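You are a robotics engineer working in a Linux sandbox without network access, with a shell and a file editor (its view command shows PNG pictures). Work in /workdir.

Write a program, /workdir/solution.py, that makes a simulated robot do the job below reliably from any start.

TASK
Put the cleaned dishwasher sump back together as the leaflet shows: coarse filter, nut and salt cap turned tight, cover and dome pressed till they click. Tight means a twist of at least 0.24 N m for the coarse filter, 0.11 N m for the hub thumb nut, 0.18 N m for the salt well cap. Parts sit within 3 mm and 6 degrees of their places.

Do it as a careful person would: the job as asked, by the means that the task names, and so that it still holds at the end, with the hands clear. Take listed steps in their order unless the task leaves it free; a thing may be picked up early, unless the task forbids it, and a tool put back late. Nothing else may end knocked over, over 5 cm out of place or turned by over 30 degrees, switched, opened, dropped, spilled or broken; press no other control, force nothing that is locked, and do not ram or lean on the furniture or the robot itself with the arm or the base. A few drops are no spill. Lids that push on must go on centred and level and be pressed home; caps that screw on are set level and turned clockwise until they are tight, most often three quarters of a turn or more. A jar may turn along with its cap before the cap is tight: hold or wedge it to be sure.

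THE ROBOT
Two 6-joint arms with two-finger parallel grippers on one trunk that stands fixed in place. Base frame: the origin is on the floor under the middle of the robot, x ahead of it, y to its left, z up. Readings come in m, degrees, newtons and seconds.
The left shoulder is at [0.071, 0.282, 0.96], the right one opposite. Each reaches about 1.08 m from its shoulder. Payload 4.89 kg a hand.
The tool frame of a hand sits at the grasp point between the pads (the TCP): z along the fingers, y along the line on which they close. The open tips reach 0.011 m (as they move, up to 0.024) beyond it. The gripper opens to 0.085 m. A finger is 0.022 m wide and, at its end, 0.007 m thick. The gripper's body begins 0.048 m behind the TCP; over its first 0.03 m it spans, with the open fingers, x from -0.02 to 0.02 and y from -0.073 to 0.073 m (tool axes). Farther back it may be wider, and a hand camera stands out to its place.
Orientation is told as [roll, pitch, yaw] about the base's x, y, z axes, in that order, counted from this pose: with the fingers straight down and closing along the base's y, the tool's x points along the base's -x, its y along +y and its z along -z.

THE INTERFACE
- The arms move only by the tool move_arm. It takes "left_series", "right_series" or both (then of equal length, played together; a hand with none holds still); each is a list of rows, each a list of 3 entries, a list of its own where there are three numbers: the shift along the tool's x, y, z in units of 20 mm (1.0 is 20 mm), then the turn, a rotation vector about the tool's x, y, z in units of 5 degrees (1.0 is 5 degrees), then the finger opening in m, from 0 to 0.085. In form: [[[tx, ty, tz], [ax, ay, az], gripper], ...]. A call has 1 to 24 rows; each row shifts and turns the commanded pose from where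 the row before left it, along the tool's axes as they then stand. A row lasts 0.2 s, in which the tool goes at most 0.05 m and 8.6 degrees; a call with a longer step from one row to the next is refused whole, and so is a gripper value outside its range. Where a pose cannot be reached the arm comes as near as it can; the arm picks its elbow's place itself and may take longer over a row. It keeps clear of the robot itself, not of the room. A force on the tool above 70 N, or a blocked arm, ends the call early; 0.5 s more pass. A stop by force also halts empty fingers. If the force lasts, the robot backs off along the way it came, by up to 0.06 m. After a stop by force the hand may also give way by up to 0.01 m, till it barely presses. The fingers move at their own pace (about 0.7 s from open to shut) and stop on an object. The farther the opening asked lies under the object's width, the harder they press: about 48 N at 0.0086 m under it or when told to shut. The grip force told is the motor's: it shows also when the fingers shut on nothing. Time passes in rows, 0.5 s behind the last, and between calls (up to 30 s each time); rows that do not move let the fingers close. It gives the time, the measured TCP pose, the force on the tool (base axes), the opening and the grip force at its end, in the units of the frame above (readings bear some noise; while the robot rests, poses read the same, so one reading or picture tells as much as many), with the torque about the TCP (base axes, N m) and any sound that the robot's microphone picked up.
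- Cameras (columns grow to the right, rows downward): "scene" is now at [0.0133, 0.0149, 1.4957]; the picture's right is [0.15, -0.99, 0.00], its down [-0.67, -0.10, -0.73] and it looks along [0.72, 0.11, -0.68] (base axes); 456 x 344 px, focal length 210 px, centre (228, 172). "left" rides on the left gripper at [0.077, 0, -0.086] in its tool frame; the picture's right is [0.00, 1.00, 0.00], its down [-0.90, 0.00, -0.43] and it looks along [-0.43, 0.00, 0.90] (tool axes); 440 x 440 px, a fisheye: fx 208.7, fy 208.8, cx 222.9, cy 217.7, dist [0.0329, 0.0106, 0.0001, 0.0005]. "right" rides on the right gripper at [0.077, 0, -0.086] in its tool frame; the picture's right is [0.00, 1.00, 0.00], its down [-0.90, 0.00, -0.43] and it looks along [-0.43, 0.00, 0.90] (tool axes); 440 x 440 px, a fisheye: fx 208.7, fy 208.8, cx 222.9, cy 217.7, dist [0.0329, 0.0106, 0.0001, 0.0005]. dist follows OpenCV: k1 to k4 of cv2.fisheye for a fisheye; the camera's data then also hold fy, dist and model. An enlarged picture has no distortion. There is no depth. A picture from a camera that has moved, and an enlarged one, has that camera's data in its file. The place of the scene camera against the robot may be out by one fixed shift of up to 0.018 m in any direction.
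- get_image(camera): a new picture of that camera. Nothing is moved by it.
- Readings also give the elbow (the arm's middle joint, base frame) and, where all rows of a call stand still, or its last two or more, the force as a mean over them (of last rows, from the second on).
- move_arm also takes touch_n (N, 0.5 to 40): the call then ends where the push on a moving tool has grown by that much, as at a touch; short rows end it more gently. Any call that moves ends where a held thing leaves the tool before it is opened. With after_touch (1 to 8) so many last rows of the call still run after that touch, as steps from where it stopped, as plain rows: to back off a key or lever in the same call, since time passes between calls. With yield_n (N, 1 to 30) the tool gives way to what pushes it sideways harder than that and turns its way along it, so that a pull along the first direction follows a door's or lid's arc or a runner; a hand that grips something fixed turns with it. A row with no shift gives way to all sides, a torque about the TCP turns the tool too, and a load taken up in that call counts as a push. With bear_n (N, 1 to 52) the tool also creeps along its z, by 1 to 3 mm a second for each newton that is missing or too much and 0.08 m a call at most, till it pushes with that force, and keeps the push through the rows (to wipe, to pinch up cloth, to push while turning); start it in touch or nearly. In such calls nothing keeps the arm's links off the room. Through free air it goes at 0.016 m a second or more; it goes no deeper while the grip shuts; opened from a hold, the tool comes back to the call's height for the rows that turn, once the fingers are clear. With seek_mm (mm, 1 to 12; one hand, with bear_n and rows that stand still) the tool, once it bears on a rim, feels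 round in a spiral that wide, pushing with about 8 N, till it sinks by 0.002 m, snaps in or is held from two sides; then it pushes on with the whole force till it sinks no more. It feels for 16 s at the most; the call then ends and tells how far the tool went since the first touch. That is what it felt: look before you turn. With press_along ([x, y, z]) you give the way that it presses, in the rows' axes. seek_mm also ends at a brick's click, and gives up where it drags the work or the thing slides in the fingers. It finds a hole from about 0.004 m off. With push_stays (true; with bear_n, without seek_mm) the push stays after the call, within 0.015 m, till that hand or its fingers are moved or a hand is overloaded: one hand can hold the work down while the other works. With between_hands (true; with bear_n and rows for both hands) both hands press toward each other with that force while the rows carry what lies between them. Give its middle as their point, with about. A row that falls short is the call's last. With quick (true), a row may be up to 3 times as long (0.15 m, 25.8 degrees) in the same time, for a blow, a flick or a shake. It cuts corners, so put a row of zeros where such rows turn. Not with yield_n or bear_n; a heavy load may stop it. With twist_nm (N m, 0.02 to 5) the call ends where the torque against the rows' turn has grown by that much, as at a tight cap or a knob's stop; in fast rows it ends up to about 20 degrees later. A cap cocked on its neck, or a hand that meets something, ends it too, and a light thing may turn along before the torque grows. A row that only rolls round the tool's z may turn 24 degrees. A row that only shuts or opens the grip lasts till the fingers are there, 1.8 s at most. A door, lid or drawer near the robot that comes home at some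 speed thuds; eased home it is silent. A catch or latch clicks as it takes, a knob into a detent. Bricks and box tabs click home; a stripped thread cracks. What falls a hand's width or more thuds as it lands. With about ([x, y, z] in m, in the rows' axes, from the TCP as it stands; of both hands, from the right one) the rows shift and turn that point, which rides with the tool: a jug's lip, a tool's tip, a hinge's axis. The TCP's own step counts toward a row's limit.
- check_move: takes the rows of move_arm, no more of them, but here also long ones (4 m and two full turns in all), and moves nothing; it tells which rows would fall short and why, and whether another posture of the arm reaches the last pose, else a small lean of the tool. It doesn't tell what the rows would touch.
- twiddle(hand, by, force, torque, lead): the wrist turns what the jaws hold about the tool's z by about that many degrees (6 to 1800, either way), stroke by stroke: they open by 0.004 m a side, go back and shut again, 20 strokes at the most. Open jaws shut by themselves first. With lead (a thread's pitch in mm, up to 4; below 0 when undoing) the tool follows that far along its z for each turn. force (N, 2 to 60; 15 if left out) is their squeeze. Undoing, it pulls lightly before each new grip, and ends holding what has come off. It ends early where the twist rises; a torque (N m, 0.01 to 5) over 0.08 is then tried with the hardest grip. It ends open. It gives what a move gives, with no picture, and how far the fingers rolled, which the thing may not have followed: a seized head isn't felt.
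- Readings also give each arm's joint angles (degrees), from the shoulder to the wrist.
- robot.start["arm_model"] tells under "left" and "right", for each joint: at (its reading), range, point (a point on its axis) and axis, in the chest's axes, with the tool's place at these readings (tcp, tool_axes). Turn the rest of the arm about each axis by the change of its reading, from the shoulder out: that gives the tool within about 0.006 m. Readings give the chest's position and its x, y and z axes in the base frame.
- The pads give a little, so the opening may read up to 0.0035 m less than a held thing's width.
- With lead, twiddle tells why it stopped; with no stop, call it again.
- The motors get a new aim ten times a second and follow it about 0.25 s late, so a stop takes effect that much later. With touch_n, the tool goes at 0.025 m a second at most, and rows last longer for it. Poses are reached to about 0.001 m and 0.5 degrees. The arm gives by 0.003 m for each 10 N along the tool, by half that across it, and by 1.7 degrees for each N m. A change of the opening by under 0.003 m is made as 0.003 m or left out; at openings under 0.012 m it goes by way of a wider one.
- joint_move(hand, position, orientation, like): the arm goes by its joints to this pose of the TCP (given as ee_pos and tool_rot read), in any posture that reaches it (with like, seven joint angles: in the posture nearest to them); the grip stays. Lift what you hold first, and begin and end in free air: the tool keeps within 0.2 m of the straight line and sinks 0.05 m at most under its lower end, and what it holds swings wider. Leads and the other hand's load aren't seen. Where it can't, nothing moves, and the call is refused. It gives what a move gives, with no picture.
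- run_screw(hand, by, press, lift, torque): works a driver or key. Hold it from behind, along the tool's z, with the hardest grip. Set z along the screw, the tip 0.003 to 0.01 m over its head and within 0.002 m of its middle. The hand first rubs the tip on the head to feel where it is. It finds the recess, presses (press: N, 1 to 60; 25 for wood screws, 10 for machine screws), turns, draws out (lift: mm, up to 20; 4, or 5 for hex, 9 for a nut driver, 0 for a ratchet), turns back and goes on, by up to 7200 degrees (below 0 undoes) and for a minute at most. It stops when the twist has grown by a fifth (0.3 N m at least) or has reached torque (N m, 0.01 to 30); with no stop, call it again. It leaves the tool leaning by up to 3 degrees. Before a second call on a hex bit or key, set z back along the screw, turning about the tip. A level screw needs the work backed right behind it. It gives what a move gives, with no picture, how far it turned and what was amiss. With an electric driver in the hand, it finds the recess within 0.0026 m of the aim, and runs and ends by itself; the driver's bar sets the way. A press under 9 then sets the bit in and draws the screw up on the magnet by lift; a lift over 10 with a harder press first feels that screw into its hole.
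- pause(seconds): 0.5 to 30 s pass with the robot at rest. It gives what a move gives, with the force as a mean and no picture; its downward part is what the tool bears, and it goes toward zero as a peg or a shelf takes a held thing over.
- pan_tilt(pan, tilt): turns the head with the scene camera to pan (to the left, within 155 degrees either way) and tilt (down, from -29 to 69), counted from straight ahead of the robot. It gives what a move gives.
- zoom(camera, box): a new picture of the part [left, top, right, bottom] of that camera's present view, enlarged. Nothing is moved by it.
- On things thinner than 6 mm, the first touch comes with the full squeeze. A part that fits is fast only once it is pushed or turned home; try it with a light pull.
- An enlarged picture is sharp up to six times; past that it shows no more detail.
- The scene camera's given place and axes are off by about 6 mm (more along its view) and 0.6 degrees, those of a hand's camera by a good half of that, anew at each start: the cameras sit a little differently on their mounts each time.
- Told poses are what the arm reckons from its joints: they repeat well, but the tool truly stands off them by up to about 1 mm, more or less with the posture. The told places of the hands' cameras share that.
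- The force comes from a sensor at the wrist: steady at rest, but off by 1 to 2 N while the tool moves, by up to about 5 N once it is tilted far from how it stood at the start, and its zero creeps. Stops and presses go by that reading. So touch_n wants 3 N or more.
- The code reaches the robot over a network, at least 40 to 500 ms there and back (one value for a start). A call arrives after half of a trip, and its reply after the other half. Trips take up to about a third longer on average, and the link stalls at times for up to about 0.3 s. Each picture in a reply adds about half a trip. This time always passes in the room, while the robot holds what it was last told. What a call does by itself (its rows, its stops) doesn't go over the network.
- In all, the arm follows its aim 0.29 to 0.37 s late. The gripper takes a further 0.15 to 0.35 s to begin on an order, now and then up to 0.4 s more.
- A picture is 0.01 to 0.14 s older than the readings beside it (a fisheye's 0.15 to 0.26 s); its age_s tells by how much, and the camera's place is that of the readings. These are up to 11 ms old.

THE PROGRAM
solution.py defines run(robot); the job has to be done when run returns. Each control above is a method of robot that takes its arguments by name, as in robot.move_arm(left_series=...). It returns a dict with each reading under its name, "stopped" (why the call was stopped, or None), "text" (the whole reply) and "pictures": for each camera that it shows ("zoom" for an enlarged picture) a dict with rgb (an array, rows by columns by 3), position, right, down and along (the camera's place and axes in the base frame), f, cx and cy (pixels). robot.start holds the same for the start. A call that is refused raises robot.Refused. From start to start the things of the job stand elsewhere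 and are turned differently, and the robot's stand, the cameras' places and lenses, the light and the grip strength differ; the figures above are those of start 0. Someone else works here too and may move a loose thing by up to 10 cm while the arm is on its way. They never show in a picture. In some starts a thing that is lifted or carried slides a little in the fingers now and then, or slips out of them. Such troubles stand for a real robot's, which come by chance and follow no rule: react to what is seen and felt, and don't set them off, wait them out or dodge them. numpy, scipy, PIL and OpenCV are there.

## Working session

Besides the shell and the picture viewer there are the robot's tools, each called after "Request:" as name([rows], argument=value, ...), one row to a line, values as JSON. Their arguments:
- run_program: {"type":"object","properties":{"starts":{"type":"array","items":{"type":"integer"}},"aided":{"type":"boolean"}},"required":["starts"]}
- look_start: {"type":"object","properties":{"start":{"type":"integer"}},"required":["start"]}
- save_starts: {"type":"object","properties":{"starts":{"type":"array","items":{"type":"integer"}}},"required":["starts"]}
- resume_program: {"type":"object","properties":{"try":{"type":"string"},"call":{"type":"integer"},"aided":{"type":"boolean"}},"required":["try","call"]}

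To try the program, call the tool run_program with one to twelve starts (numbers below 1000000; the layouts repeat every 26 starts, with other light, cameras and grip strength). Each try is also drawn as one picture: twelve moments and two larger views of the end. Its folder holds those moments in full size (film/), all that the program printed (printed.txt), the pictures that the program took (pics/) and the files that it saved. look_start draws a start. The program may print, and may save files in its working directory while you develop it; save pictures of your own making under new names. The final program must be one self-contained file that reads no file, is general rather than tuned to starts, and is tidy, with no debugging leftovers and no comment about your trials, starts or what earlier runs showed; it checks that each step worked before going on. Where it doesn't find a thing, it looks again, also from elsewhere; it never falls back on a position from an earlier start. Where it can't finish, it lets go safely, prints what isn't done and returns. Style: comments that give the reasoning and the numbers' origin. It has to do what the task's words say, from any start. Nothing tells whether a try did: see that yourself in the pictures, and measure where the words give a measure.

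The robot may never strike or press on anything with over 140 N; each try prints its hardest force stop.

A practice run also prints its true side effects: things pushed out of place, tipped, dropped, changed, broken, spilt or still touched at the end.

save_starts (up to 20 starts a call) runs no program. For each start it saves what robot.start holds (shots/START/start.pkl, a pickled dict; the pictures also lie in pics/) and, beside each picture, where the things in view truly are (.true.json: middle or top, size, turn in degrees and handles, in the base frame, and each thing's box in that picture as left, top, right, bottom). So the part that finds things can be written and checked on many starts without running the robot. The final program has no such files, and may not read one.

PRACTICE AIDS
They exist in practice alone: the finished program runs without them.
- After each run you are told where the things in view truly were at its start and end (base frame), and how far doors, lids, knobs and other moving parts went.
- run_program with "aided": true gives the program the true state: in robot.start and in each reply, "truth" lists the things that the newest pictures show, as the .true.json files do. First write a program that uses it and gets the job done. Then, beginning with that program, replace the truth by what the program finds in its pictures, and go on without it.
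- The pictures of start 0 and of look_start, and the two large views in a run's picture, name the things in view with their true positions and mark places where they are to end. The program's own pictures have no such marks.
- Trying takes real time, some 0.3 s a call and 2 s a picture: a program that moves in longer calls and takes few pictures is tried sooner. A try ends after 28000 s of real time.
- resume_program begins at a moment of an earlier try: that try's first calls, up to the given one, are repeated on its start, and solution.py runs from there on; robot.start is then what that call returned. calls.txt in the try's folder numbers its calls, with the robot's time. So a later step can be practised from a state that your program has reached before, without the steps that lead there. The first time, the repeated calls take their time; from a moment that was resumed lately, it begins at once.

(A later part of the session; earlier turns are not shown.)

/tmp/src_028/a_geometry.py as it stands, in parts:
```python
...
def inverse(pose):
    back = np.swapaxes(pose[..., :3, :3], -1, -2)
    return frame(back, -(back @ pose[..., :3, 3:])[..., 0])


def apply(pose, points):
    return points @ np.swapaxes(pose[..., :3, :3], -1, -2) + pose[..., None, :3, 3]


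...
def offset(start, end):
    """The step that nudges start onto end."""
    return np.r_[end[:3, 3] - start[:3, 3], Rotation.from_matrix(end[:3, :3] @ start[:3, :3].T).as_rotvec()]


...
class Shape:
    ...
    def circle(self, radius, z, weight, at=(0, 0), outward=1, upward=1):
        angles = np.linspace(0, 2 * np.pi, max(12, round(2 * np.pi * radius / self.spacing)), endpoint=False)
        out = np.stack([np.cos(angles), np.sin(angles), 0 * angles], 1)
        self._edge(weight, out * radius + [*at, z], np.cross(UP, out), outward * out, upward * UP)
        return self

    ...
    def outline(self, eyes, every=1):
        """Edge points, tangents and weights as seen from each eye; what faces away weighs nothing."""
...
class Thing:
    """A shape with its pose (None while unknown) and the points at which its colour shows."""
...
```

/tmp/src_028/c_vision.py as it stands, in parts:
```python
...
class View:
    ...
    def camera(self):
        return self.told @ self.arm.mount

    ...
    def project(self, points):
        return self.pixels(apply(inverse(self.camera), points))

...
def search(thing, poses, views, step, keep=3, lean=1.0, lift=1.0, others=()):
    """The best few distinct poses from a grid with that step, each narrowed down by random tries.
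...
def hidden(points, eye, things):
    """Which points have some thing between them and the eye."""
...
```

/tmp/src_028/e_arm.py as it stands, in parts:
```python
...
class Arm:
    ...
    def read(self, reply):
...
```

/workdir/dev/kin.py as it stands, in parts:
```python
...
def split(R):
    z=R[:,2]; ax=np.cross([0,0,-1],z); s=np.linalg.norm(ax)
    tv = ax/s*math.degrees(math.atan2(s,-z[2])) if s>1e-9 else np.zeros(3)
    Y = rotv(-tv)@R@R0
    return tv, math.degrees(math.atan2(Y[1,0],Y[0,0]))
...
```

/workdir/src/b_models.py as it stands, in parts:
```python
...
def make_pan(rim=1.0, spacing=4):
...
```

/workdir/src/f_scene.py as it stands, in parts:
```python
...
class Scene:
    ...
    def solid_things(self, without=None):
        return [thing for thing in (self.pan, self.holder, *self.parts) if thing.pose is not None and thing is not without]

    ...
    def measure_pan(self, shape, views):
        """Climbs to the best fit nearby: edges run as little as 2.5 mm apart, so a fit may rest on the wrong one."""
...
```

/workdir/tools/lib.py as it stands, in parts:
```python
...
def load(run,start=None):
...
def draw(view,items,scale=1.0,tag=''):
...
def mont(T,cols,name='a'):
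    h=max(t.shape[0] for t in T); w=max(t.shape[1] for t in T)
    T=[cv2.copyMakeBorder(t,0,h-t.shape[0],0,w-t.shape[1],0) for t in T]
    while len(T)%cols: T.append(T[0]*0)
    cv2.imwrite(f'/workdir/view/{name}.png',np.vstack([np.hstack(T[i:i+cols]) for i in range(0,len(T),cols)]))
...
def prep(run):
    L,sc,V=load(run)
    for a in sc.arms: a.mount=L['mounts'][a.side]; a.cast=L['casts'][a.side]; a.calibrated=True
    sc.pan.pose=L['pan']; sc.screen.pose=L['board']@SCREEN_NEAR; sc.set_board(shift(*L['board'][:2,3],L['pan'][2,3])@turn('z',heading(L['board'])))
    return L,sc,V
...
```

```bash
cd /workdir; cat src/h_job.py
```

```text
# ----------------------------------------------------------------------- job

STEPS_PER_PART = 12
GRIPS_PER_THREAD = 40


class Job:
    """Takes each part to its seat and fastens it; what is seen after one step decides the next."""

    def __init__(self, robot):
        self.scene = Scene(robot)

    def prepare(self):
        scene, (right, left) = self.scene, self.scene.arms
        scene.find_board(scene.find_pan() + scene.calibrate(right, 6))
        scene.find_screen()
        scene.calibrate(left, 5)
        scene.find_parts()

    def seat_of(self, part):
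        return self.scene.pan.pose @ part.seat

    def misfit(self, part):
        """How far the part is beside its seat and above it, and by how many degrees it leans or is turned."""
        seat = self.seat_of(part)
        away = part.centre() - part.centre(seat)
        turned = 0 if part.round else min(abs(wrap(heading(part.pose) - heading(pose))) for pose in seat @ part.spins)
        return np.linalg.norm(away[:2]), away[2], max(tilt(part.pose), turned)

    def install(self, part):
        grasps, reason, fastenings = grasps_of(part), None, 0
        for _ in range(STEPS_PER_PART):
            try:
                if reason:
                    self.scene.locate_pan()
                self.scene.locate(part)
                reason, (beside, above, degrees) = None, self.misfit(part)
                # A part that is not down in its seat stands 3 mm too high, and the seats leave under 2 mm of play sideways.
                if beside < 4.5 * MM and abs(above) < 2.2 * MM and degrees < 4.5 and part.fast:
                    part.seated = True
                    return
                if part.soft:
                    started = beside < 6 * MM and degrees < 35 and above < part.entry
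                else:
                    started = (part.click or part.twist) and beside < 4.5 * MM and degrees < 7 and above < part.short + 3 * MM
                # What does not go home in two tries is taken off and set on anew.
                if started and fastenings < 2:
                    fastenings += 1
                    self.screw(part, grasps) if part.twist else self.press(part)
                else:
                    fastenings = 0
                    self.carry(part, plan_carry(self.scene, part, grasps))
            except Trouble as trouble:
                reason = trouble
                self.let_go()
        raise Trouble(reason or f"the {part.name} does not stay in its seat")

    # ---- carrying

    def carry(self, part, carry):
        arm, grasp = carry.arm, carry.start.grasps[carry.index]
        take, leave = carry.start.best_tool(arm, carry.index), carry.end.best_tool(arm, carry.index)
        part.pose = take @ inverse(grasp.tool)      # the same pose but for the part's symmetry
        if carry.end.entry:
            leave = inverse(self.scene.pan.pose) @ leave
            self.scene.locate_seat(part, arm)
            leave = self.scene.pan.pose @ leave
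        taken_at, clicks = self.pick(arm, part, grasp, take, carry.start.top), arm.clicks
        try:
            self.put(arm, part, grasp, leave, carry.end)
        except Trouble:
            if self.holds(arm, grasp) and not self.scene.over_pan(part.centre(carry.start.pose)):
                self.put(arm, part, grasp, taken_at, carry.start)
            raise
        part.fast |= part.click and arm.clicks > clicks

    @staticmethod
    def holds(arm, grasp):
        """Empty fingers go to the opening asked. A rigid part stops them at its width, rubber at half of it."""
        least = 0.3 * grasp.width if arm.held and arm.held.soft else grasp.width - 2.8 * MM
        return arm.held is not None and least < arm.gap < grasp.width + 2.8 * MM and arm.squeeze > 5

    def pick(self, arm, part, grasp, tool, top):
        """Returns the tool pose at which the part was taken."""
        arm.opening = min(grasp.width + 2 * PLAY, 0.085)
        arm.travel(raised(tool, top))
        if arm.feel(raised(tool, 25 * MM), 4) > 3 * MM:
            raise Trouble(f"something is in the way to the {part.name}")
        # Someone may have moved it meanwhile, and this hand's own camera tells best where the fingers must go.
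        view = arm.zoom(part.centre(), part.shape.radius + 0.012, rest=2)
        seen = fit(part, part.pose, [view], uncertainty(1, 0.3, 1, 2), others=self.scene.solid_things(part))
        moved = part.centre(seen.pose) - part.centre()
        if seen.quality < 0.7 * FOUND or np.linalg.norm(moved) > 4 * MM:
            raise Trouble(f"the {part.name} is no longer where it was")
        part.pose, tool = shift(*moved) @ part.pose, shift(*moved) @ tool
        # Rubber is squeezed out of a shallow grip, so there the tips go down as far as they can.
        deeper = MM * part.soft
        if arm.feel(raised(tool, 13 * MM), 4) > 2 * MM or arm.feel(raised(tool, -deeper), 4, step=0.003) > 2 * MM + deeper:
            raise Trouble(f"the fingers do not get round the {part.name}")
        arm.set_opening(grasp.width - SQUEEZE)
        arm.held, arm.in_hand = part, inverse(arm.pose) @ part.pose
        # The pan weighs some 20 N, and a part that is caught in it would lift it.
        guarded = top if self.scene.over_pan(part.centre()) else 10 * MM
        if self.holds(arm, grasp) and arm.feel(raised(tool, guarded), 7, step=0.004) > 3 * MM and self.holds(arm, grasp):
            part.fast |= part.click
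            raise Trouble(f"the {part.name} does not come free")
        if not self.holds(arm, grasp):
            raise Trouble(f"the {part.name} is not in the fingers")
        part.fast = not (part.click or part.twist)
        if arm.move(raised(tool, top), step=0.012) or not self.holds(arm, grasp):
            raise Trouble(f"the {part.name} has slipped out of the fingers")
        return tool

    def look_in_hand(self, arm, grasp):
        """Updates how the part sits in the fingers. The pads fix it sideways, but it can slide and swing between them."""
        part, tip = arm.held, np.array([[0, 0, tip_reach(grasp.width) - 3 * MM]])
        pose = arm.pose @ arm.in_hand
        view = arm.zoom(part.centre(pose), min(part.shape.radius + 0.012, 0.11), rest=2)
        pivot, axes = apply(arm.pose, tip)[0], arm.pose[:3, [2, 0, 1]]

        def prior(*spreads):
            to_pivot = np.eye(6)
            to_pivot[:3, 3:] = np.cross(np.eye(3), pivot - pose[:3, 3]).T
            return to_pivot.T @ uncertainty(*spreads, axes) @ to_pivot

        # The pads turn a knurled hub to its nearest flat.
        spins = turn("z", np.zeros(1) if part.round else np.arange(-12, 13, 1.5))
        still = best_fit(part, pose @ spins, [view], prior(0.7, 0.7, 0.7, 0.7))
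        along, down = np.meshgrid(np.arange(-12, 13, 3) * MM, np.arange(-3, 13, 3) * MM)
        guesses = [pose]
        for most in (6, 60):
            slides = combine(arm.pose @ shift(*tip[0]), shift(along, 0, down), turn("y", np.arange(-most, most + 1, 6)),
                             shift(*-tip[0]) @ arm.in_hand, spins[::2])
            guesses += search(part, slides, [view], 3 * MM, keep=2, lean=0.5)
        # One picture tells little of depth, so a big swing has to fit clearly better than a small one.
        slid = max((fit(part, guess, [view], prior(4, 1, 3, 15)) for guess in guesses),
                   key=lambda f: f.quality - angle_between(f.pose[:3, 2], pose[:3, 2]) / 250)
        seen = slid if slid.quality > still.quality + 0.15 else still
        if seen.quality < 0.7 * FOUND:
            raise Trouble(f"the {part.name} is not to be made out in the fingers")
        part.pose, arm.in_hand = seen.pose, inverse(arm.pose) @ seen.pose

    def aim(self, arm, grasp, goal, site):
        """The tool pose that puts the held part at the goal. A round one is spun as suits the arm."""
        part = arm.held
        spins = np.arange(-30, 31, 7.5) if part.round else np.zeros(1)
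        if part.round:
            spins = spins + heading(inverse(goal) @ arm.pose @ arm.in_hand)
        tools = goal @ turn("z", spins) @ inverse(arm.in_hand)
        costs = site.rate(arm, tools[None], [grasp])[0] + np.abs(spins - spins.mean()) / 10
        if not np.isfinite(costs.min()):
            raise Trouble(f"the {part.name} has slid too far in the fingers")
        return tools[costs.argmin()]

    def put(self, arm, part, grasp, tool, site):
        goal = tool @ inverse(grasp.tool)
        if not part.round:
            # The fingers may have turned it as they shut, and its ends reach far.
            self.look_in_hand(arm, grasp)
            tool = self.aim(arm, grasp, goal, site)
        arm.travel(raised(tool, site.top))
        for _ in range(2):
            if not self.holds(arm, grasp):
                raise Trouble(f"the {part.name} has slipped out of the fingers")
            self.look_in_hand(arm, grasp)
            tool = self.aim(arm, grasp, goal, site)
            arm.move(arm.sparing(raised(tool, site.top)))
            weight = arm.force[2]
            short, before = self.lower(arm, tool, site), site.entry + 5 * MM
            # A part that bears on a rim is felt in; there may be a second rim farther down.
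            while site.low + 2 * MM < short < before - MM and site.entry and not part.soft and self.holds(arm, grasp):
                arm.rest(3, seek_mm=4, **arm.pressing(8))
                arm.unload(weight)
                short, before = self.lower(arm, frame(arm.pose[:3, :3], [*arm.pose[:2, 3], tool[2, 3]]), site), short
            if short < site.low + 2 * MM or not site.entry or not self.holds(arm, grasp):
                break
            if arm.feel(raised(arm.pose, site.top - short), 7, step=0.003) > 3 * MM:
                break   # its thread has caught it
        else:
            raise Trouble(f"the {part.name} does not go into its seat")
        arm.unload(weight)
        arm.held = None
        arm.set_opening(grasp.width + 2 * PLAY)
        if site.entry and not (part.click or part.twist):
            part.pose = goal
        arm.move(raised(arm.pose, 10 * MM), step=0.004)
        arm.move(raised(tool, site.top), step=0.012)

    @staticmethod
    def lower(arm, tool, site):
        """Goes down till it touches, slowly from where that may happen. Returns the height left."""
        for height in site.entry + np.array([11, 4]) * MM:
            if arm.pose[2, 3] > tool[2, 3] + height + 2 * MM and arm.feel(raised(tool, height)) > 2 * MM:
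                break
        else:
            # The arm gives by 1.5 mm before it feels 5 N.
            arm.feel(raised(tool, -6 * MM), step=0.002)
        return arm.pose[2, 3] - tool[2, 3]

    def let_go(self):
        """After trouble: sets down whatever is still held, and lifts the hands clear."""
        for arm in self.scene.arms:
            if arm.held and arm.squeeze > 5 and arm.gap > 2 * MM:
                weight = arm.force[2]
                arm.feel(raised(arm.pose, self.scene.board.pose[2, 3] - arm.pose[2, 3]), 4, step=0.003)
                arm.unload(weight)
            elif arm.held:
                arm.held.lose()
            if arm.held:
                arm.held = None
                arm.set_opening(arm.gap + 2 * PLAY)
            height = self.scene.clutter.pose[2, 3] + 0.11 - arm.pose[2, 3]
            if height > 0 and not arm.parked:
                arm.feel(raised(arm.pose, height), 10)

    # ---- fastening

    def press(self, part):
        """Push fits take up to 45 N; the push grows only till the click is heard or the seal is down."""
        _, above, degrees = self.misfit(part)
        height = max(above, 0) + part.shape.radius * math.sin(math.radians(degrees)) + 2 * MM
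        site = Site(self.scene, part, self.seat_of(part), pushes_on(part), entry=height)
        costs = {arm: site.costs[arm].min(1) + [push.cost for push in site.grasps] + 0.5 * arm.parked for arm in site.costs}
        arm = min(costs, key=lambda a: costs[a].min())
        if not np.isfinite(costs[arm].min()):
            raise Trouble(f"no finger reaches the {part.name}")
        index, clicks = costs[arm].argmin(), arm.clicks
        arm.opening, tool = site.grasps[index].width, site.best_tool(arm, index)
        arm.travel(raised(tool, site.top))
        if abs(self.lower(arm, tool, site)) < height + 3 * MM:
            for newtons in (15, 28, 40, 52):
                if arm.clicks == clicks and (part.click or arm.pose[2, 3] > tool[2, 3] + MM):
                    arm.rest(8, **arm.pressing(newtons))
        part.fast |= arm.clicks > clicks
        arm.move(raised(tool, site.top), step=0.01)
        part.pose = self.seat_of(part)

    def best_stroke(self, part, grasps):
        """Arm, grasp, first spin and arc (degrees) for turning the part clockwise in long strokes."""
        grasps = [grasp for grasp in grasps if grasp.tool[2, 2] < -0.7]
        site = Site(self.scene, part, self.seat_of(part), grasps, entry=part.short)
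        count, strokes = len(part.spins), []
        for arm, costs in site.costs.items():
            for length in range(2, count * 2 // 3):
                worst = np.max([np.roll(costs, i, 1) for i in range(length + 1)], 0)
                total = worst + np.array([grasp.cost for grasp in grasps])[:, None] + 16 / length + 0.2 * arm.parked
                index, first = np.unravel_index(total.argmin(), total.shape)
                strokes.append((total.min(), arm, grasps[index], first * 360 / count, length * 360 / count))
        cost, *stroke = min(strokes, key=lambda s: s[0])
        if not np.isfinite(cost):
            raise Trouble(f"no hand can turn the {part.name}")
        return (*stroke, site.top)

    def screw(self, part, grasps):
        """Turns the part about its own axis: in long strokes till it is snug, then in small steps till it is tight.

        The wrist's zero wanders with the pose, so the twist is measured against the open hand in the same place.
        """
        arm, grasp, first, arc, top = self.best_stroke(part, grasps)
        wanted = 1.25 * part.twist + 0.05   # the reading scatters by 0.03 N m
        height, turned, snug, squeeze = max(self.misfit(part)[1], 0), 0.0, False, SQUEEZE
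        # On its thread the part is centred, so that it tells where the axis is.
        seat = shift(*(part.centre() - part.centre(self.seat_of(part)))[:2]) @ self.seat_of(part)

        def tool_at(spin, above):
            return seat @ shift(z=above) @ turn("z", first - spin) @ grasp.tool

        def progress():
            return (first - heading(inverse(seat) @ arm.pose @ inverse(grasp.tool)) + 30) % 360 - 30

        def twist():
            lever = arm.pose[:3, 3] - seat[:3, 3]
            return arm.torque[2] + np.cross(lever, arm.force)[2]

        arm.opening = grasp.width + 2 * PLAY
        arm.travel(raised(tool_at(0, 0), top))
        if arm.feel(tool_at(0, height + 15 * MM), 4) > 2 * MM or arm.feel(tool_at(0, height), 4) > 2 * MM:
            raise Trouble(f"the fingers do not get round the {part.name}")
        for _ in range(GRIPS_PER_THREAD):
            if progress() > arc - 10:
                arm.follow(tool_at(np.linspace(progress(), 0, math.ceil(progress() / 7.5) + 1)[1:], height), rest=1)
            begun = progress()
            arm.settle(tool_at(begun, height))
            arm.rest(2)
            free, weight, loads = twist(), arm.force[2], [-np.inf]
            arm.set_opening(grasp.width - squeeze)
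            if abs(arm.gap - grasp.width) > 2.8 * MM:
                raise Trouble(f"the {part.name} is not in the fingers")
            gripped = arm.pose[2, 3]
            if snug:
                while min(loads[-2:]) < free + wanted and len(loads) < 11 and progress() < arc:
                    arm.follow([tool_at(progress() + 2.5, arm.pose[2, 3] - tool_at(0, 0)[2, 3])], rest=3)
                    loads.append(twist())
            else:
                spins = np.linspace(begun, arc, math.ceil((arc - begun) / (8 if height > 4 * MM else 5)) + 1)[1:]
                snug = bool(arm.follow(tool_at(spins, height), rest=1, twist_nm=0.15, **arm.pressing(4)))
            turned += progress() - begun
            arm.unload(weight)
            height = max(height + arm.pose[2, 3] - gripped, 0)
            arm.set_opening(grasp.width + 2 * PLAY)
            if len(loads) > 1:
                part.fast = min(loads[-2:]) - twist() > wanted
                snug = loads[-1] - twist() > 0.5 * part.twist
            # A light grip slips before a thread strips, so it is made harder only where it has slipped too soon.
            if len(loads) > 10:
                squeeze = min(squeeze + 1.5 * MM, 2 * SQUEEZE)
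            if part.fast or turned > 3600:
                break
        arm.move(raised(arm.pose, top), step=0.01)
        part.pose = raised(seat, height)
```

```bash
cd /workdir; grep -n -A14 "Traceback" runs/029_start30/trace.txt | head -40; cat tools/tr.py; echo; python tools/tr.py 029_start30 "===== salt well cap" 40 200
```

```text
145:[578 1588s v141 c271] Traceback (most recent call last):
146-  File "solution.py", line 2198, in run
147-    try: job.install(p)
148-         ~~~~~~~~~~~^^^
149-  File "solution.py", line 2145, in g
150-    try: r=f(self,*a,**k)
151-           ~^^^^^^^^^^^^^
152-  File "solution.py", line 1819, in install
153-    self.carry(part, plan_carry(self.scene, part, grasps))
154-    ~~~~~~~~~~^^^^^^^^^^^^^^^^^^^^^^^^^^^^^^^^^^^^^^^^^^^^
155-  File "solution.py", line 2145, in g
156-    try: r=f(self,*a,**k)
157-           ~^^^^^^^^^^^^^
158-  File "solution.py", line 1833, in carry
159-    self.scene.locate_seat(part, arm)
import sys,re
run=sys.argv[1]; a=sys.argv[2] if len(sys.argv)>2 else ''; n=int(sys.argv[3]) if len(sys.argv)>3 else 999; w=int(sys.argv[4]) if len(sys.argv)>4 else 150
on=not a; k=0
for l in open(f'/workdir/runs/{run}/trace.txt'):
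    if a and a in l: on=True
    if not on: continue
    l=re.sub(r' c\d+\]',']',l.rstrip()); l=re.sub(r'(\d\.\d)\d+(?=[ \]])(?![^\[]*,)',r'\1',l); l=re.sub(r' +',' ',l).replace('[ ','[').replace('truth-err','te').replace('np.float64','')
    print(l[:w]); k+=1
    if k>=n: break

[393 1066s v105] ===== salt well cap
[397 1078s v107] inspect salt well cap True [865.7 -243.5 749.1] yaw -2.1 tilt 0.1 te [0.7 -1.5 0.6] ttilt 0 [0.69, 0.66, 0.7, 0.67, 0.71, 0.67, 0.68, 0.67, 0.42, 0.42, 0.31, 0.36, 0.35, 0.3]
[397 1078s v107] carry right 1.0 pitch 0 w58 c0.8 tipz 8.0 seat
[402 1099s v109] seat right [0.5 0.6 -0.1] 0.7 truth [847. 129. 812.] -90.0
[411 1121s v110] picked, corrected by [0.5 0.3 0.4] gap 0.0 19.5 [0.6]
[414 1126s v111] in hand [0.7 0.1 -1.2] [-0.3 -0.3 -0.1] te [0.7 -0.5 1.2] ttilt 0 [0.76, 0.77, 0.78, 0.78, 0.77, 0.5]
[418 1133s v111] lowered, short 16.1 F [0.3 0. 1.6]
[421 1137s v112] in hand [1.0 -0.0 -1.5] [-0.2 -0.0 -0.1] te [0.3 -0.9 1.8] ttilt 0 [0.77, 0.77, 0.76, 0.54, 0.76, 0.5]
[425 1145s v112] lowered, short 16.3 F [0. -0.1 1. ]
[426 1147s v112] TROUBLE the salt well cap does not go into its seat
[429 1152s v113] in hand [1.1 0.3 -1.3] [-0.2 -0.1 -0.1] te [0.9 -0.1 1.3] ttilt 1 [0.76, 0.76, 0.76, 0.77, 0.76, 0.5]
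[433 1162s v113] lowered, short 1.2 F [0.3 0. 1.6]
[438 1173s v114] pan [835.8 128.5 749.1] yaw -89.8 tilt 0.0 [0.47, 0.58, 0.5] truth [847. 129. 812.] -90.0
[442 1184s v116] inspect salt well cap True [866.1 -243.9 749.1 ] yaw 3.7 tilt 0.2 te [0.1 -0.9 0.6 ] ttilt 0 [0.67, 0.68, 0.68, 0.68, 0.68, 0.68, 0.67, 0.67, 0.43, 0.36, 0.42, 0.42, 0.49, 0.3]
[442 1184s v116] carry right 0.8 pitch 0 w58 c0.8 tipz 8.0 seat
[446 1202s v118] seat right [-0.1 -0.1 -0. ] 0.7 truth [847. 129. 812.] -90.0
[455 1223s v119] picked, corrected by [0.8 0.5 0.5] gap 0.0 19.4 [0.6]
[458 1228s v120] in hand [0.3 0.0 -1.0] [0.3 -0.2 -0.0] te [0.8 -0.2 1.4] ttilt 0 [0.75, 0.76, 0.78, 0.57, 0.78, 0.5]
[462 1236s v120] lowered, short 16.1 F [0. 0.2 0.7]
[465 1240s v121] in hand [0.6 -0.4 -1.0] [0.2 -0.2 -0.0] te [0.4 -0.2 1.5 ] ttilt 0 [0.77, 0.77, 0.78, 0.54, 0.78, 0.5]
[469 1248s v121] lowered, short 16.0 F [0. -0.1 1.2]
[471 1258s v121] lowered, short 8.6 F [0.4 -0.2 0.8]
[473 1271s v121] lowered, short 5.9 F [0.6 -0.4 0.8]
[480 1285s v123] inspect salt well cap True [785.7 33.3 823.3] yaw 26.7 tilt 1.5 te [0.5 -0.5 0.8] ttilt 0 beside 0.4 above 6.2 deg 1.5 [0.63, 0.63, 0.37, 0.31, 0.37, 0.33, 0.38, 0.18, 0.6, 0.6, 0.3]
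[480 1285s v123] stroke right pitch 0 w58 c0.8 tipz 8.0 ((225.0), 225.0)
[519 1420s v123] screwed True
[523 1428s v125] inspect salt well cap True [785.7 33.3 817.1] yaw -89.7 tilt 0.2 te [0.7 -0.6 0.6] ttilt 0 beside 0.2 above 0.0 deg 0.2 [0.63, 0.58, 0.63, 0.6, 0.31, 0.31, 0.3, 0.29, 0.33, 0.32, 0.49
[523 1428s v125] ===== float dome
[527 1441s v127] inspect float dome True [751.0 -73.6 749.0] yaw -6.0 tilt 0.1 te [1.0 -0.6 0.6] ttilt 0 [0.17, 0.22, 0.65, 0.72, 0.66, 0.73, 0.35, 0.36, 0.53, 0.72, 0.6, 0.72, 0.59, 0.7]
[527 1441s v127] carry left 1.2 pitch 8 w45 c0.9 tipz 17.8 seat
[532 1462s v129] seat left [-0.4 -0.4 -0.0] 0.6 truth [847. 129. 812.] -90.0
[541 1485s v130] picked, corrected by [-0.0 -0.9 0.1] gap 0.0 19.3 [0.7]
[544 1490s v131] in hand [-0.1 -0.2 0.2] [-0.0 -0.5 -0.1 ] te [1.2 -0.5 0.6] ttilt 0 [0.65, 0.66, 0.66, 0.65, 0.62, 0.6]
[548 1500s v131] lowered, short 1.3 F [0.7 0.3 1.7]
[555 1516s v133] inspect float dome True [895.3 27.6 810.0] yaw -14.2 tilt 0.0 te [0.3 -1.3 -0.2] ttilt 0 beside 0.4 above 1.0 deg 0.0 [0.23, 0.18, 0.3, 0.17, 0.33, 0.09, 0.43, 0.13, 0.38, 0.28, 0.25,
[559 1535s v133] lowered, short 1.0 F [0. -0.3 1.4]
[562 1542s v133] pressed True
[566 1552s v135] inspect float dome True [895.5 27.8 809.2] yaw 4.7 tilt 0.0 te [0.5 -1.1 -0.1] ttilt 0 beside 0.1 above 0.1 deg 0.0 [0.32, 0.25, 0.16, 0.22, 0.19, 0.15, 0.09, 0.68, 0.34, 0.31, 0.27, 
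[566 1552s v135] ===== bearing ring
[570 1564s v137] inspect bearing ring True [674.4 -36.4 749.5] yaw -2.6 tilt 0.0 te [0.4 -1.4 0.5] ttilt 0 [0.82, 0.81, 0.81, 0.8]
```

```bash
cd /workdir; for s in 38 53; do ls runs/029_start$s; tail -3 runs/029_start$s/trace.txt | cut -c1-200; cat runs/029_start$s/printed.txt | tail -5; tail -2 runs/029_start$s/calls.txt | cut -c1-200; done; free -m; nproc
```

```text
calls.txt
film
film.png
moves.txt
pics
printed.txt
solution.py
trace.txt
[16 34s v8 c9] right mount [ 1.17  1.   -6.81 -0.01 -5.82 -1.47] pan [836.47  28.87 748.66] yaw -90.2 tilt 0.0 bias [0. 0. 0. 0. 0. 0.]
[23 54s v11 c18] screen [-560.73  403.83  628.  ] yaw 156.0 tilt 20.0
[37 91s v16 c22] left mount [-2.85 -1.83 -6.02 -8.79 -3.37  1.68] pan [836.47  28.87 748.66] yaw -90.2 tilt 0.0 bias [ 1.17  7.06  0.01 -0.14 -0.13 -9.19]
48 109.0 s move_arm
49 109.0 s zoom
calls.txt
film
film.png
moves.txt
pics
printed.txt
solution.py
trace.txt
[16 40s v8 c9] right mount [-1.2  -3.68  4.71 -0.62 -6.71  7.18] pan [836.2   29.11 749.71] yaw -89.7 tilt 0.0 bias [0. 0. 0. 0. 0. 0.]
[22 60s v11 c18] screen [-559.75  398.12  628.  ] yaw 156.0 tilt 20.0
[36 102s v16 c22] left mount [-0.   -0.75  4.03  8.01  5.29 -1.94] pan [836.2   29.11 749.71] yaw -89.7 tilt 0.0 bias [ 1.59 -2.54  1.71 -0.04 -0.23  2.21]
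47 123.8 s move_arm
48 124.2 s zoom
               total        used        free      shared  buff/cache   available
Mem:            3984         365        3518          13         332        3619
Swap:              0           0           0
2
```

```bash
cd /workdir; sed -n 159,180p runs/029_start30/trace.txt | cut -c1-180; cat tools/smoke.py; cat tools/lib.py
```

```text
    self.scene.locate_seat(part, arm)
    ~~~~~~~~~~~~~~~~~~~~~~^^^^^^^^^^^
  File "solution.py", line 2147, in g
    if post: post(self,r,*a,**k)
             ~~~~^^^^^^^^^^^^^^^
  File "solution.py", line 2183, in <lambda>
    wrapm(Scene,'locate_seat',lambda s,r,p,a:say('  seat',a.side,offset(PB[0],s.pan.pose)[[0,1,5]]*[1e3,1e3,57.3],max(fq()),panerr(s)),lambda s,*a:(fq(),PB.__setitem__(0,s.pan.pose
                                                                                                                  ~~~^^^^^^
ValueError: max() iterable argument is empty

[578 1588s v141 c271] ===== spray arm
[582 1597s v143 c274] inspect spray arm True [670.69 128.4  749.56] yaw 91.0 tilt 0.1  truth-err [ 0.69 -1.6   0.06] ttilt 0  [0.6, 0.6, 0.37, 0.34, 0.35, 0.35, 0.32, 0.32, 0.37, 0
[582 1597s v143 c275] carry left 2.1 pitch 8 w40 c1.1 tipz 7.2 seat
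[586 1610s v145 c276]   seat left [ 0.33 -0.04 -0.26] 0.56 truth [847. 129. 812.] -90.0
[596 1635s v146 c276]   picked, corrected by [ 1.22 -0.79  0.1 ] gap 0.0396 19.3 [0.63]
[598 1637s v147 c277]   in hand [-0.41  0.02  0.24] [-1.55  0.61 -9.86]  truth-err [ 1.47 -1.37  1.04] ttilt 0 [0.29, 0.34, 0.36, 0.36, 0.37, 0.59, 0.58, 0.6, 0.57, 0.34, 0.62, 0.6
[601 1643s v148 c278]   in hand [-0.16  0.36 -0.08] [-1.78  0.49 -9.76]  truth-err [ 1.54 -0.66  1.33] ttilt 0 [0.59, 0.59, 0.45, 0.22, 0.21, 0.24, 0.25, 0.21, 0.16, 0.6, 0.6, 0.57
[605 1654s v148 c278]   lowered, short -5.4 F [ 0.1 -0.2 -0.2]
[612 1669s v150 c282] inspect spray arm False [880.54 127.9  847.31] yaw -90.1 tilt 0.0  truth-err [ 1.54 -1.1   7.81] ttilt 0 beside 0.0 above 0.0 deg 0.0 [0.45, 0.45, 0.59, 0.36,
[618 1684s v153 c293]    cands spray arm False 0.13 11s [([747.0, 251.0, 821.0], 0, 0.41), ([748.0, 251.0, 821.0], 0, 0.41), ([749.0, 252.0, 821.0], 0, 0.35)] ([0.879, 0.129, 0.847
[622 1704s v155 c298] inspect spray arm False [747.4  251.08 813.29] yaw 87.4 tilt 0.1  truth-err [-131.6   122.09  -26.21] ttilt 0 beside 181.4 above -34.0 deg 2.5 [0.21, 0.24, 0.
[626 1716s v157 c302] inspect spray arm False [747.68 251.3  813.3 ] yaw 87.2 tilt 0.1  truth-err [-131.32  122.31  -26.2 ] ttilt 0 beside 181.3 above -34.0 deg 2.7 [0.23, 0.2, 0.1
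exec(open('/workdir/tools/lib.py').read())
for run in sys.argv[1:]:
    L,sc,V=prep(run); vs=[v for v in V if v.d['tag'].startswith('survey')][:6]; tr=vs[-1].d['truth']
    t=time.time(); sc.pan.pose=vs[0].d['pan']; sc.survey=lambda slant=8: vs
    ALL={}; c0=sc.candidates
    def cand(part,*a,**k):
        r=c0(part,*a,**k); ALL.setdefault(part.name,[]).extend(r); return r
    sc.candidates=cand
    sc.find_parts(); out=[]
    for p in sc.parts:
        T=tr[TN.get(p.name,p.name)]; c=np.array(T['centre'])
        good=[f for f in ALL[p.name] if np.linalg.norm(p.centre(f.pose)-c)<0.008]; bad=[f.quality for f in ALL[p.name] if np.linalg.norm(p.centre(f.pose)-c)>0.015]
        e=None if p.pose is None else np.linalg.norm(p.centre()-c)*1e3
        g=max([f.quality for f in good],default=0); b=max(bad,default=0)
        flip=''
        if good and T['tilt']>45:
            best=max(good,key=lambda f:f.quality); flip=f"/flip{max([f.quality for f in ALL[p.name] if np.linalg.norm(p.centre(f.pose)-c)<0.02 and angle_between(f.pose[:3,2],best.pose[:3,2])>120],default=0):.2f}"
        if e is None or e>5 or g<0.65 or b>0.45 or flip: out.append(f"{p.name.split()[0] if 'filter' in p.name else p.name.split()[-1]} t{T['tilt']} e{'NONE' if e is None else round(e)} {g:.2f}{flip} b{b:.2f}")
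    print(run,round(time.time()-t),'holder' if sc.holder.pose is not None else 'NOHOLDER',' | '.join(out),flush=True)
import pickle,sys,time,glob,json
exec(''.join(open(f).read() for f in sorted(glob.glob('/workdir/src/[a-z]_*.py'))))
np.set_printoptions(precision=2,suppress=True,linewidth=170)
class FakeRobot:
    def __init__(s,start): s.start=pickle.load(open(f'/workdir/shots/{start%26}/start.pkl','rb'))
def load(run,start=None):
    start=int(run.split('start')[1]) if start is None else start
    L=pickle.load(open(f'/workdir/runs/{run}/log.pkl','rb'))
    sc=Scene(FakeRobot(start if start%26<13 else 0)); arms={a.side:a for a in sc.arms}
    V=[]; files=sorted(glob.glob(f'/workdir/runs/{run}/pics/*_zoom.png'),key=lambda f:int(f.split('/')[-1].split('_')[0]))
    for d in L['views']:
        a=arms[d['side']]; a.pose,a.gap,a.bias=d['pose'],d['gap'],d.get('bias',np.eye(4))
        if 'rgb' not in d['picture']: d['picture']['rgb']=cv2.imread(files[len(V)])[:,:,::-1].copy()
        v=View(d['picture'],a); v.d=d; V.append(v)
    return L,sc,V
def draw(view,items,scale=1.0,tag=''):
    im=view.rgb[:,:,::-1].astype(float); im=np.clip((im/np.percentile(im,99.5))**0.8*255,0,255).astype(np.uint8).copy()
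    im=cv2.resize(im,None,fx=scale,fy=scale,interpolation=cv2.INTER_CUBIC if scale>1 else cv2.INTER_AREA)
    for thing,pose in items:
        if pose is None: continue
        eye=view.camera[:3,3]; p,t,w=thing.shape.outline(apply(inverse(pose),eye[None])); p=apply(pose,p[0]); ok=w[0]>0
        ok[ok]=~hidden(p[ok],eye,[Thing('',thing.shape,pose)])
        for u,v in (view.project(p[ok])+0.5)*scale-0.5:
            if abs(u)<5000 and abs(v)<5000: cv2.circle(im,(int(u*16),int(v*16)),10,(0,0,255),-1,cv2.LINE_AA,4)
    cv2.putText(im,str(tag),(5,18),0,0.55,(0,255,255),2)
    return im
def mont(T,cols,name='a'):
    h=max(t.shape[0] for t in T); w=max(t.shape[1] for t in T)
    T=[cv2.copyMakeBorder(t,0,h-t.shape[0],0,w-t.shape[1],0) for t in T]
    while len(T)%cols: T.append(T[0]*0)
    cv2.imwrite(f'/workdir/view/{name}.png',np.vstack([np.hstack(T[i:i+cols]) for i in range(0,len(T),cols)]))
def pp(p): return f"{p[:3,3]*1e3} yaw {heading(p):.2f} tilt {tilt(p):.2f}"
TN={'spray arm':'short spray arm'}
def prep(run):
    L,sc,V=load(run)
    for a in sc.arms: a.mount=L['mounts'][a.side]; a.cast=L['casts'][a.side]; a.calibrated=True
    sc.pan.pose=L['pan']; sc.screen.pose=L['board']@SCREEN_NEAR; sc.set_board(shift(*L['board'][:2,3],L['pan'][2,3])@turn('z',heading(L['board'])))
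    return L,sc,V
RUNS=['015_start26','015_start31','015_start36','015_start37','020_start38']
```

```bash
cd /workdir; cat > tools/low.py <<'E'
import sys,re,glob,collections
D=collections.defaultdict(list)
for f in sorted(glob.glob(f'/workdir/runs/{sys.argv[1]}_start*/trace.txt')):
    s=f.split('start')[1].split('/')[0]; cur=None
    for l in open(f):
        if '=====' in l: cur=l.split('===== ')[1].strip(); D[cur].append(s+':')
        elif cur is None: continue
        elif 'lowered, short' in l: D[cur][-1]+=' '+re.search(r'short (\S+)',l)[1]
        elif '] carry' in l: D[cur][-1]+=' '+l.split()[5][0].upper()+('' if l.strip().endswith('seat') else 's')
        elif 'TROUBLE' in l: D[cur][-1]+=' !'
        elif 'screwed' in l or 'pressed' in l: D[cur][-1]+=' '+('+' if 'True' in l else '-')
for k,v in D.items():
    if len(sys.argv)<3 or any(a in k for a in sys.argv[2:]): print(k,'|',' | '.join(v))
E
python tools/low.py 029
```

```text
check valve | 26: L 9.2 1.9 | 27: L 0.0 | 29: R 0.7 | 30: L 3.4 L 0.9 | 31: L 5.7 0.7 | 33: L 6.2 0.3 | 34: R 9.0 0.2 | 35: L 6.2 -0.1 | 36: L 10.0 -0.9 | 37: L 7.2 0.2
pump cover | 26: L 3.5 2.0 + | 27: L 1.5 0.3 + | 29: R 1.3 -0.1 + | 30: L 2.0 1.0 + | 31: L 1.5 0.7 + | 33: L ! L 1.3 0.5 + | 34: R ! R 1.3 -0.6 + | 35: L 1.7 0.6 + | 36: L 3.6 -0.2 + | 37: L 2.1 1.4 +
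sump sieve | 26: L 1.2 | 27: L 0.6 | 29: L 0.5 | 30: L 4.9 -0.5 | 31: L -0.1 | 33: L 0.5 | 34: L -0.9 | 35: L 5.6 0.3 | 36: L 1.3 | 37: L 0.0
fine filter | 26: L 2.4 1.9 | 27: R 1.3 R 57.8 52.9 50.3 48.9 48.4 ! R 8.5 -2.1 R ! L 1.0 | 29: R 0.4 | 30: L 0.9 | 31: L -0.0 | 33: R -0.5 | 34: L -0.1 | 35: L 0.5 | 36: L 1.1 | 37: L -0.0
coarse filter | 26: Ls 3.0 L 52.8 5.9 L ! + | 27: Ls -4.2 L 51.3 47.1 39.6 24.9 13.4 -2.9 L ! + | 29: L 49.8 48.6 46.0 44.0 40.9 38.6 36.9 34.5 25.9 16.7 2.0 L ! + | 30: L 50.6 46.4 1.0 L ! + | 31: Ls 0.4 L 50.5 46.2 43.8 41.4 38.6 35.4 31.9 27.9 24.4 21.8 20.0 18.7 17.5 16.4 15.2 12.7 11.4 10.6 -5.0 ! L ! R 0.3 Ls -0.4 L 3.8 ! | 33: L 49.8 3.3 L ! + | 34: Ls 0.5 L 50.1 43.5 0.1 + | 35: Ls 1.5 L 50.9 49.4 48.4 49.0 47.9 46.7 45.7 44.6 43.3 42.0 40.9 39.6 37.9 36.8 35.6 34.6 33.6 33.4 ! -6.1 L 50.5 34.5 2.0 L ! + | 36: L 35.1 5.0 + L ! | 37: L 50.8 5.3 L ! +
feed pipe | 26: R 0.6 | 27: L 0.5 | 29: R 0.1 | 30: L -0.0 | 31: L ! L -0.1 | 33: R -0.4 | 34: R 0.2 | 35: Rs 0.7 L 0.3 | 36: Rs -0.2 L 0.7 | 37: L 0.4
salt seal | 26: L ! ! L ! ! L ! ! L ! ! L ! ! L ! 0.2 L ! ! ! | 27: R ! ! R 20.2 18.7 + 1.0 + ! | 29: R ! -0.2 R 18.1 13.3 + | 30: R 17.2 | 31: R ! ! R 18.7 14.3 + | 33: R ! ! R 18.3 12.2 + | 34: R ! ! R 18.2 13.0 + | 35: L 19.0 12.1 + | 36: R 16.6 13.3 + | 37: R 18.3 7.9 +
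float | 27: R 19.9 -1.8 | 29: R 0.1 | 30: L -0.1 | 31: R 1.8 | 33: R -0.2 | 34: R -0.0 | 35: L 0.4 | 36: R 0.3 | 37: R 0.5
salt well cap | 27: R 8.3 + | 29: R 7.0 + | 30: R 16.1 16.3 ! 1.2 R 16.1 16.0 8.6 5.9 + | 31: R 8.3 + | 33: R 6.1 + | 34: R 6.3 + | 35: R 6.7 + | 36: R 6.3 + | 37: R 6.4 +
float dome | 27: R 4.0 1.7 + | 29: R 1.4 -0.3 + | 30: L 1.3 1.0 + | 31: R 2.7 0.1 + | 33: R 0.8 -0.1 + | 34: R 1.8 -0.5 + | 35: R 2.4 1.0 + | 36: R 1.0 0.3 + | 37: R 1.4 0.7 +
bearing ring | 27: L 0.4 | 29: L 0.1 | 30: L | 31: L -0.9 | 33: R -0.9 | 34: R 0.1 | 35: L 0.2 | 36: L 33.4 -0.0 | 37: L 1.6
spray arm | 27: R ! L 1.6 | 29: L 1.9 | 30: L -5.4 | 31: L 0.5 | 33: L 0.9 | 34: Rs 0.4 R 1.3 | 35: L 1.2 | 36: L 26.4 1.4 | 37: L 2.3 0.4
hub thumb nut | 27: R 13.1 | 29: L 14.0 + | 30: L 13.4 + | 31: L 13.0 | 33: L 14.5 + | 34: L 13.0 + | 35: L 13.2 | 36: R 12.7 | 37: L 14.5 +
```

```bash
cd /workdir; cat > tools/q1.py <<'E'
exec(open('/workdir/tools/lib.py').read())
T=[]
for run in ['029_start29','029_start31']:
    L,sc,V=prep(run)
    vs=[v for v in V if v.d['tag']=='locate_seat:coarse filter'][:2]
    d=vs[0].d; sc.pan.pose=d['pan']
    for p in sc.parts: p.pose,p.seated=d['parts'][p.name]
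    sh=make_pan(rim=0,spacing=2).shape
    seen=sc.measure_pan(sh,vs); print(offset(sc.pan.pose,seen.pose)[:2]*1e3,seen.quality)
    for v in vs:
        im=draw(v,[],1.0); eye=v.camera[:3,3]
        for pose,col in ((sc.pan.pose,(0,255,0)),(seen.pose,(0,0,255))):
            p,t,w=sh.outline(apply(inverse(pose),eye[None])); p=apply(pose,p[0]); ok=w[0]>0
            ok[ok]=~hidden(p[ok],eye,[Thing('',sh,pose)]+sc.solid_things(sc.pan))
            for u,vv in v.project(p[ok]): cv2.circle(im,(int(u),int(vv)),1,col,-1)
        T.append(im)
mont(T,2)
E
python tools/q1.py
```

```text
[2.95 7.29] 0.6343443028449421
[5.27 0.29] 0.739062147830576
```

View /workdir/view/a.png

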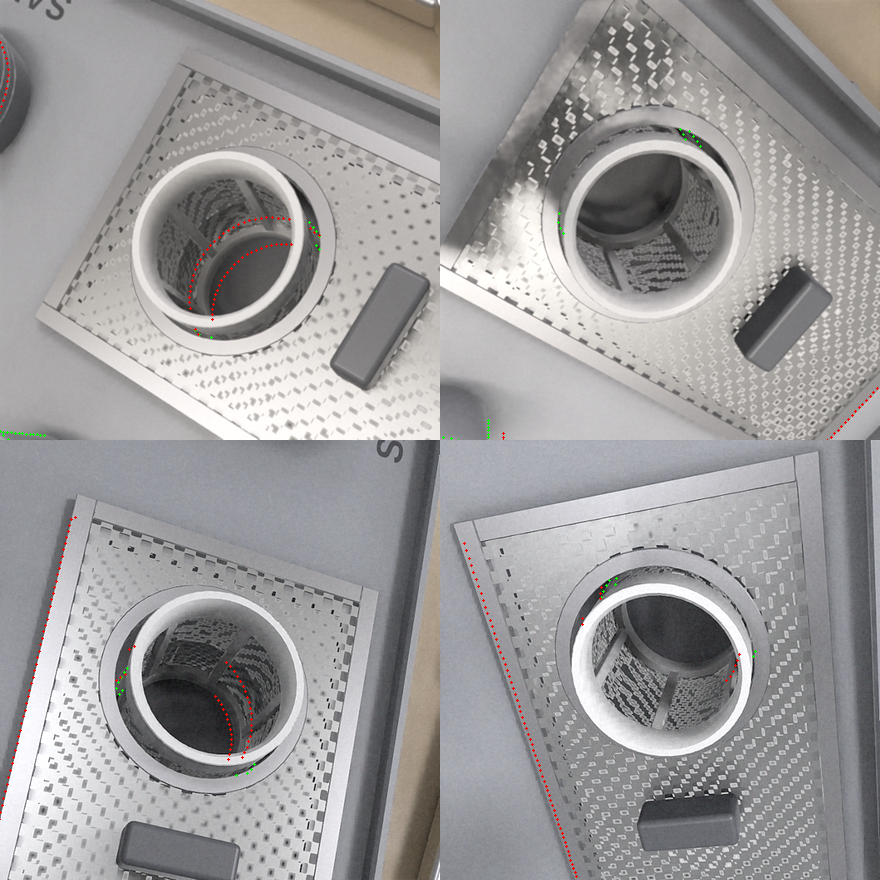

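```bash
cd /workdir; for r in 025 027 028; do python tools/low.py $r coarse seal cap valve; done; cat tools/seats.py; cat tools/ed.py
```

```text
check valve | 0: L 5.8 7.2 -0.0 | 4: L 0.4 | 5: L -0.1 | 7: L ! L 8.2 9.0 -0.2 | 8: R 8.0 8.8 -0.1 | 9: L ! L ! ! L 0.7
coarse filter | 0: Ls 0.5 L 3.8 + | 4: L 4.0 + | 5: Ls 0.7 L 46.9 47.1 45.3 46.1 44.4 ! 0.5 L 45.5 49.8 44.2 44.7 42.1 ! | 7: L 4.6 + | 8: Ls 0.9 L 34.0 4.4 ! L ! R ! ! | 9: Ls ! ! ! ! ! ! ! ! ! ! ! !
salt seal | 0: L 16.0 | 4: R ! R ! R ! R ! R ! ! | 7: ! ! ! | 8: R ! R ! R ! R ! R ! !
salt well cap | 0: Rs ! Rs -0.6 L 14.6 14.3 5.9 + | 4: R 7.5 + | 8: R 10.5 7.1 +
check valve | 0: L 7.6 0.6 | 1: L 0.9 | 10: L -0.3 | 11: L -0.5 | 12: R 6.5 -0.2 | 3: R 10.8 0.9 | 4: L 0.1 | 7: L 6.7 -0.0
coarse filter | 0: Ls 1.7 L 3.9 ! + | 1: Ls -1.5 L 4.0 + | 10: L 4.7 + | 11: L 3.4 + | 12: L ! -0.2 L ! -0.1 L ! ! ! ! ! ! ! ! ! ! ! ! | 3: L ! 0.2 L 33.8 4.0 + | 4: L 3.4 + | 7: L 3.1 +
salt seal | 0: L ! L ! L ! 0.4 L ! L ! ! | 1: R ! R ! R ! R ! R ! ! | 10: R ! R ! R ! R ! R ! ! | 11: Rs -0.1 R ! L 17.4 ! | 3: R ! R ! R ! R ! R ! ! | 4: Rs 0.7 R ! R ! R ! R ! ! | 7: R ! R ! R ! R ! R ! !
salt well cap | 0: Rs 7.7 L 6.9 + | 1: R 7.0 + | 10: R 7.4 + | 11: R 8.7 2.4 + | 3: R 7.9 + | 4: R 5.8 + | 7: R 6.6 +
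salt seal | 1: R ! R ! R ! R 16.2 ! | 10: R ! ! R ! ! R ! ! R ! ! ! | 3: R 16.4 11.9 + | 4: R ! ! R ! ! R ! ! R ! ! !
import re,sys,glob,collections
R=collections.defaultdict(list)
for f in sorted(glob.glob(f'/workdir/runs/{sys.argv[1]}_start*/trace.txt')):
    part=None
    for l in open(f):
        m=re.search(r'===== (.*)',l)
        if m: part=m.group(1); n=0
        m=re.search(r'seat (left|right) \[(.*?)\] ([\d.]+)',l)
        if m and n==0:
            v=[float(x) for x in m.group(2).split()]; R[part].append(f"{(v[0]**2+v[1]**2)**.5:.1f}/{float(m.group(3))*100:.0f}"); n=1
for k,v in R.items(): print(k.ljust(14),' '.join(x.rjust(7) for x in v))
def sub(path,old,new,count=1):
    s=open('/workdir/'+path).read()
    assert s.count(old)>=1,(path,old[:60])
    assert count==0 or s.count(old)==count,(path,old[:60],s.count(old))
    open('/workdir/'+path,'w').write(s.replace(old,new))
def cut(path,start,end,new):
    s=open('/workdir/'+path).read()
    i=s.index(start); j=len(s) if end is None else s.index(end,i)
    open('/workdir/'+path,'w').write(s[:i]+new+s[j:])
```

```bash
cd /workdir; ls shots/2 shots/2/pics; cat > tools/q2.py <<'E'
import pickle,json,glob,numpy as np
np.set_printoptions(precision=3,suppress=True,linewidth=170)
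S=pickle.load(open('/workdir/shots/2/start.pkl','rb'))
for j in S['arm_model']['left']['joints']: print(j)
for s in range(13):
    T={}
    for f in glob.glob(f'/workdir/shots/{s}/pics/*.true.json'):
        t=json.load(open(f)); t=t['things'] if isinstance(t,dict) else t
        for x in t: T[x['name']]=x
    out=[]
    for n,x in T.items():
        c=np.array(x.get('centre',x.get('middle',[0,0,0])))
        r=np.hypot(c[0]-0.06,c[1]+0.42)
        if r>1.0: out.append(f"{n} {c} r{r:.3f} L{np.hypot(c[0]-0.06,c[1]-0.42):.2f} t{x.get('tilt')} y{x.get('yaw')}")
    if s in (2,6): print(s,*out,sep='\n   ')
E
python tools/q2.py
```

```text
shots/2:
pics
start.pkl

shots/2/pics:
000_left.json
000_left.png
000_left.true.json
000_right.json
000_right.png
000_right.true.json
000_scene.json
000_scene.png
000_scene.true.jsonTraceback (most recent call last):
  File "/workdir/tools/q2.py", line 4, in <module>
    for j in S['arm_model']['left']['joints']: print(j)
             ~~~~~~~~~~~~~~~~~~~~~~^^^^^^^^^^
KeyError: 'joints'
```

```bash
cd /workdir; sed -i "s/^for j in S.*/print(S['arm_model']['left'])/" tools/q2.py; python tools/q2.py
```

```text
{'at': [-20.98, -29.69, 0.0, 130.86, 101.23, 90.0, -20.98], 'range': [[-170.0, 170.0], [-95.0, 112.0], [0.0, 0.0], [2.0, 164.0], [-66.0, 273.0], [-170.0, 170.0], [-175.0, 175.0]], 'point': [[0.06, 0.42, 0.0], [0.1094, 0.2911, 0.0], [0.1094, 0.2911, 0.0], [-0.134, 0.3381, 0.3692], [0.2251, 0.4758, 0.2933], [0.2705, 0.3572, 0.2933], [0.364, 0.3931, 0.1934]], 'axis': [[0.0, 0.0, -1.0], [-0.3581, 0.9337, 0.0], [0.0, 0.0, 0.0], [-0.3581, 0.9337, 0.0], [0.3581, -0.9337, 0.0], [0.9337, 0.3581, 0.001], [-0.0009, -0.0004, 1.0]], 'slides': [False, False, False, False, False, False, False], 'tcp': [0.3641, 0.3931, 0.0513], 'tool_axes': [[-1.0,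 -0.0001, -0.0009], [-0.0001, 1.0, 0.0004], [0.0009, 0.0004, -1.0]]}
2
   check valve [0.785 0.302 0.759] r1.023 L0.73 t0 y-153.0
   coarse filter [0.971 0.21  0.773] r1.108 L0.93 t83 y15.0
6
   sump sieve [0.818 0.358 0.761] r1.086 L0.76 t0 y101.0
   coarse filter [0.947 0.257 0.773] r1.116 L0.90 t83 y-118.0
```

Request:
look_start(start=2)

```text
time_s: 0.0
left_ee_pos: [0.3641, 0.393, 1.0112]
left_tool_rot: [0.0, -0.1, 0.0]
left_contact_force: [0.0, 0.0, 0.0]
left_ft_torque: [0.0, 0.0, 0.0]
left_finger_gap: 0.0853
left_finger_force: 0.0
left_joint angles: [-21.0, -29.7, 0.0, 130.9, 101.2, 90.0, -21.0]
left_elbow: [-0.134, 0.3379, 1.329]
right_ee_pos: [0.6759, -0.4125, 1.0119]
right_tool_rot: [0.0, 0.0, 0.0]
right_contact_force: [0.0, 0.0, 0.0]
right_ft_torque: [0.0, 0.0, 0.0]
right_finger_gap: 0.0853
right_finger_force: 0.1
right_joint angles: [-11.9, 17.2, 0.0, 89.5, 106.7, 90.0, -11.8]
right_elbow: [0.184, -0.439, 1.366]
chest position: [-0.0001, -0.0001, 0.96]
chest axes: [[1.0, 0.0, 0.0], [0.0, 1.0, 0.0], [0.0, 0.0, 1.0]]
head pan, tilt: [-10.5, 38.8]
pictures: runs/030_start2/pics/000_scene.png, runs/030_start2/pics/000_right.png, runs/030_start2/pics/000_left.png
```

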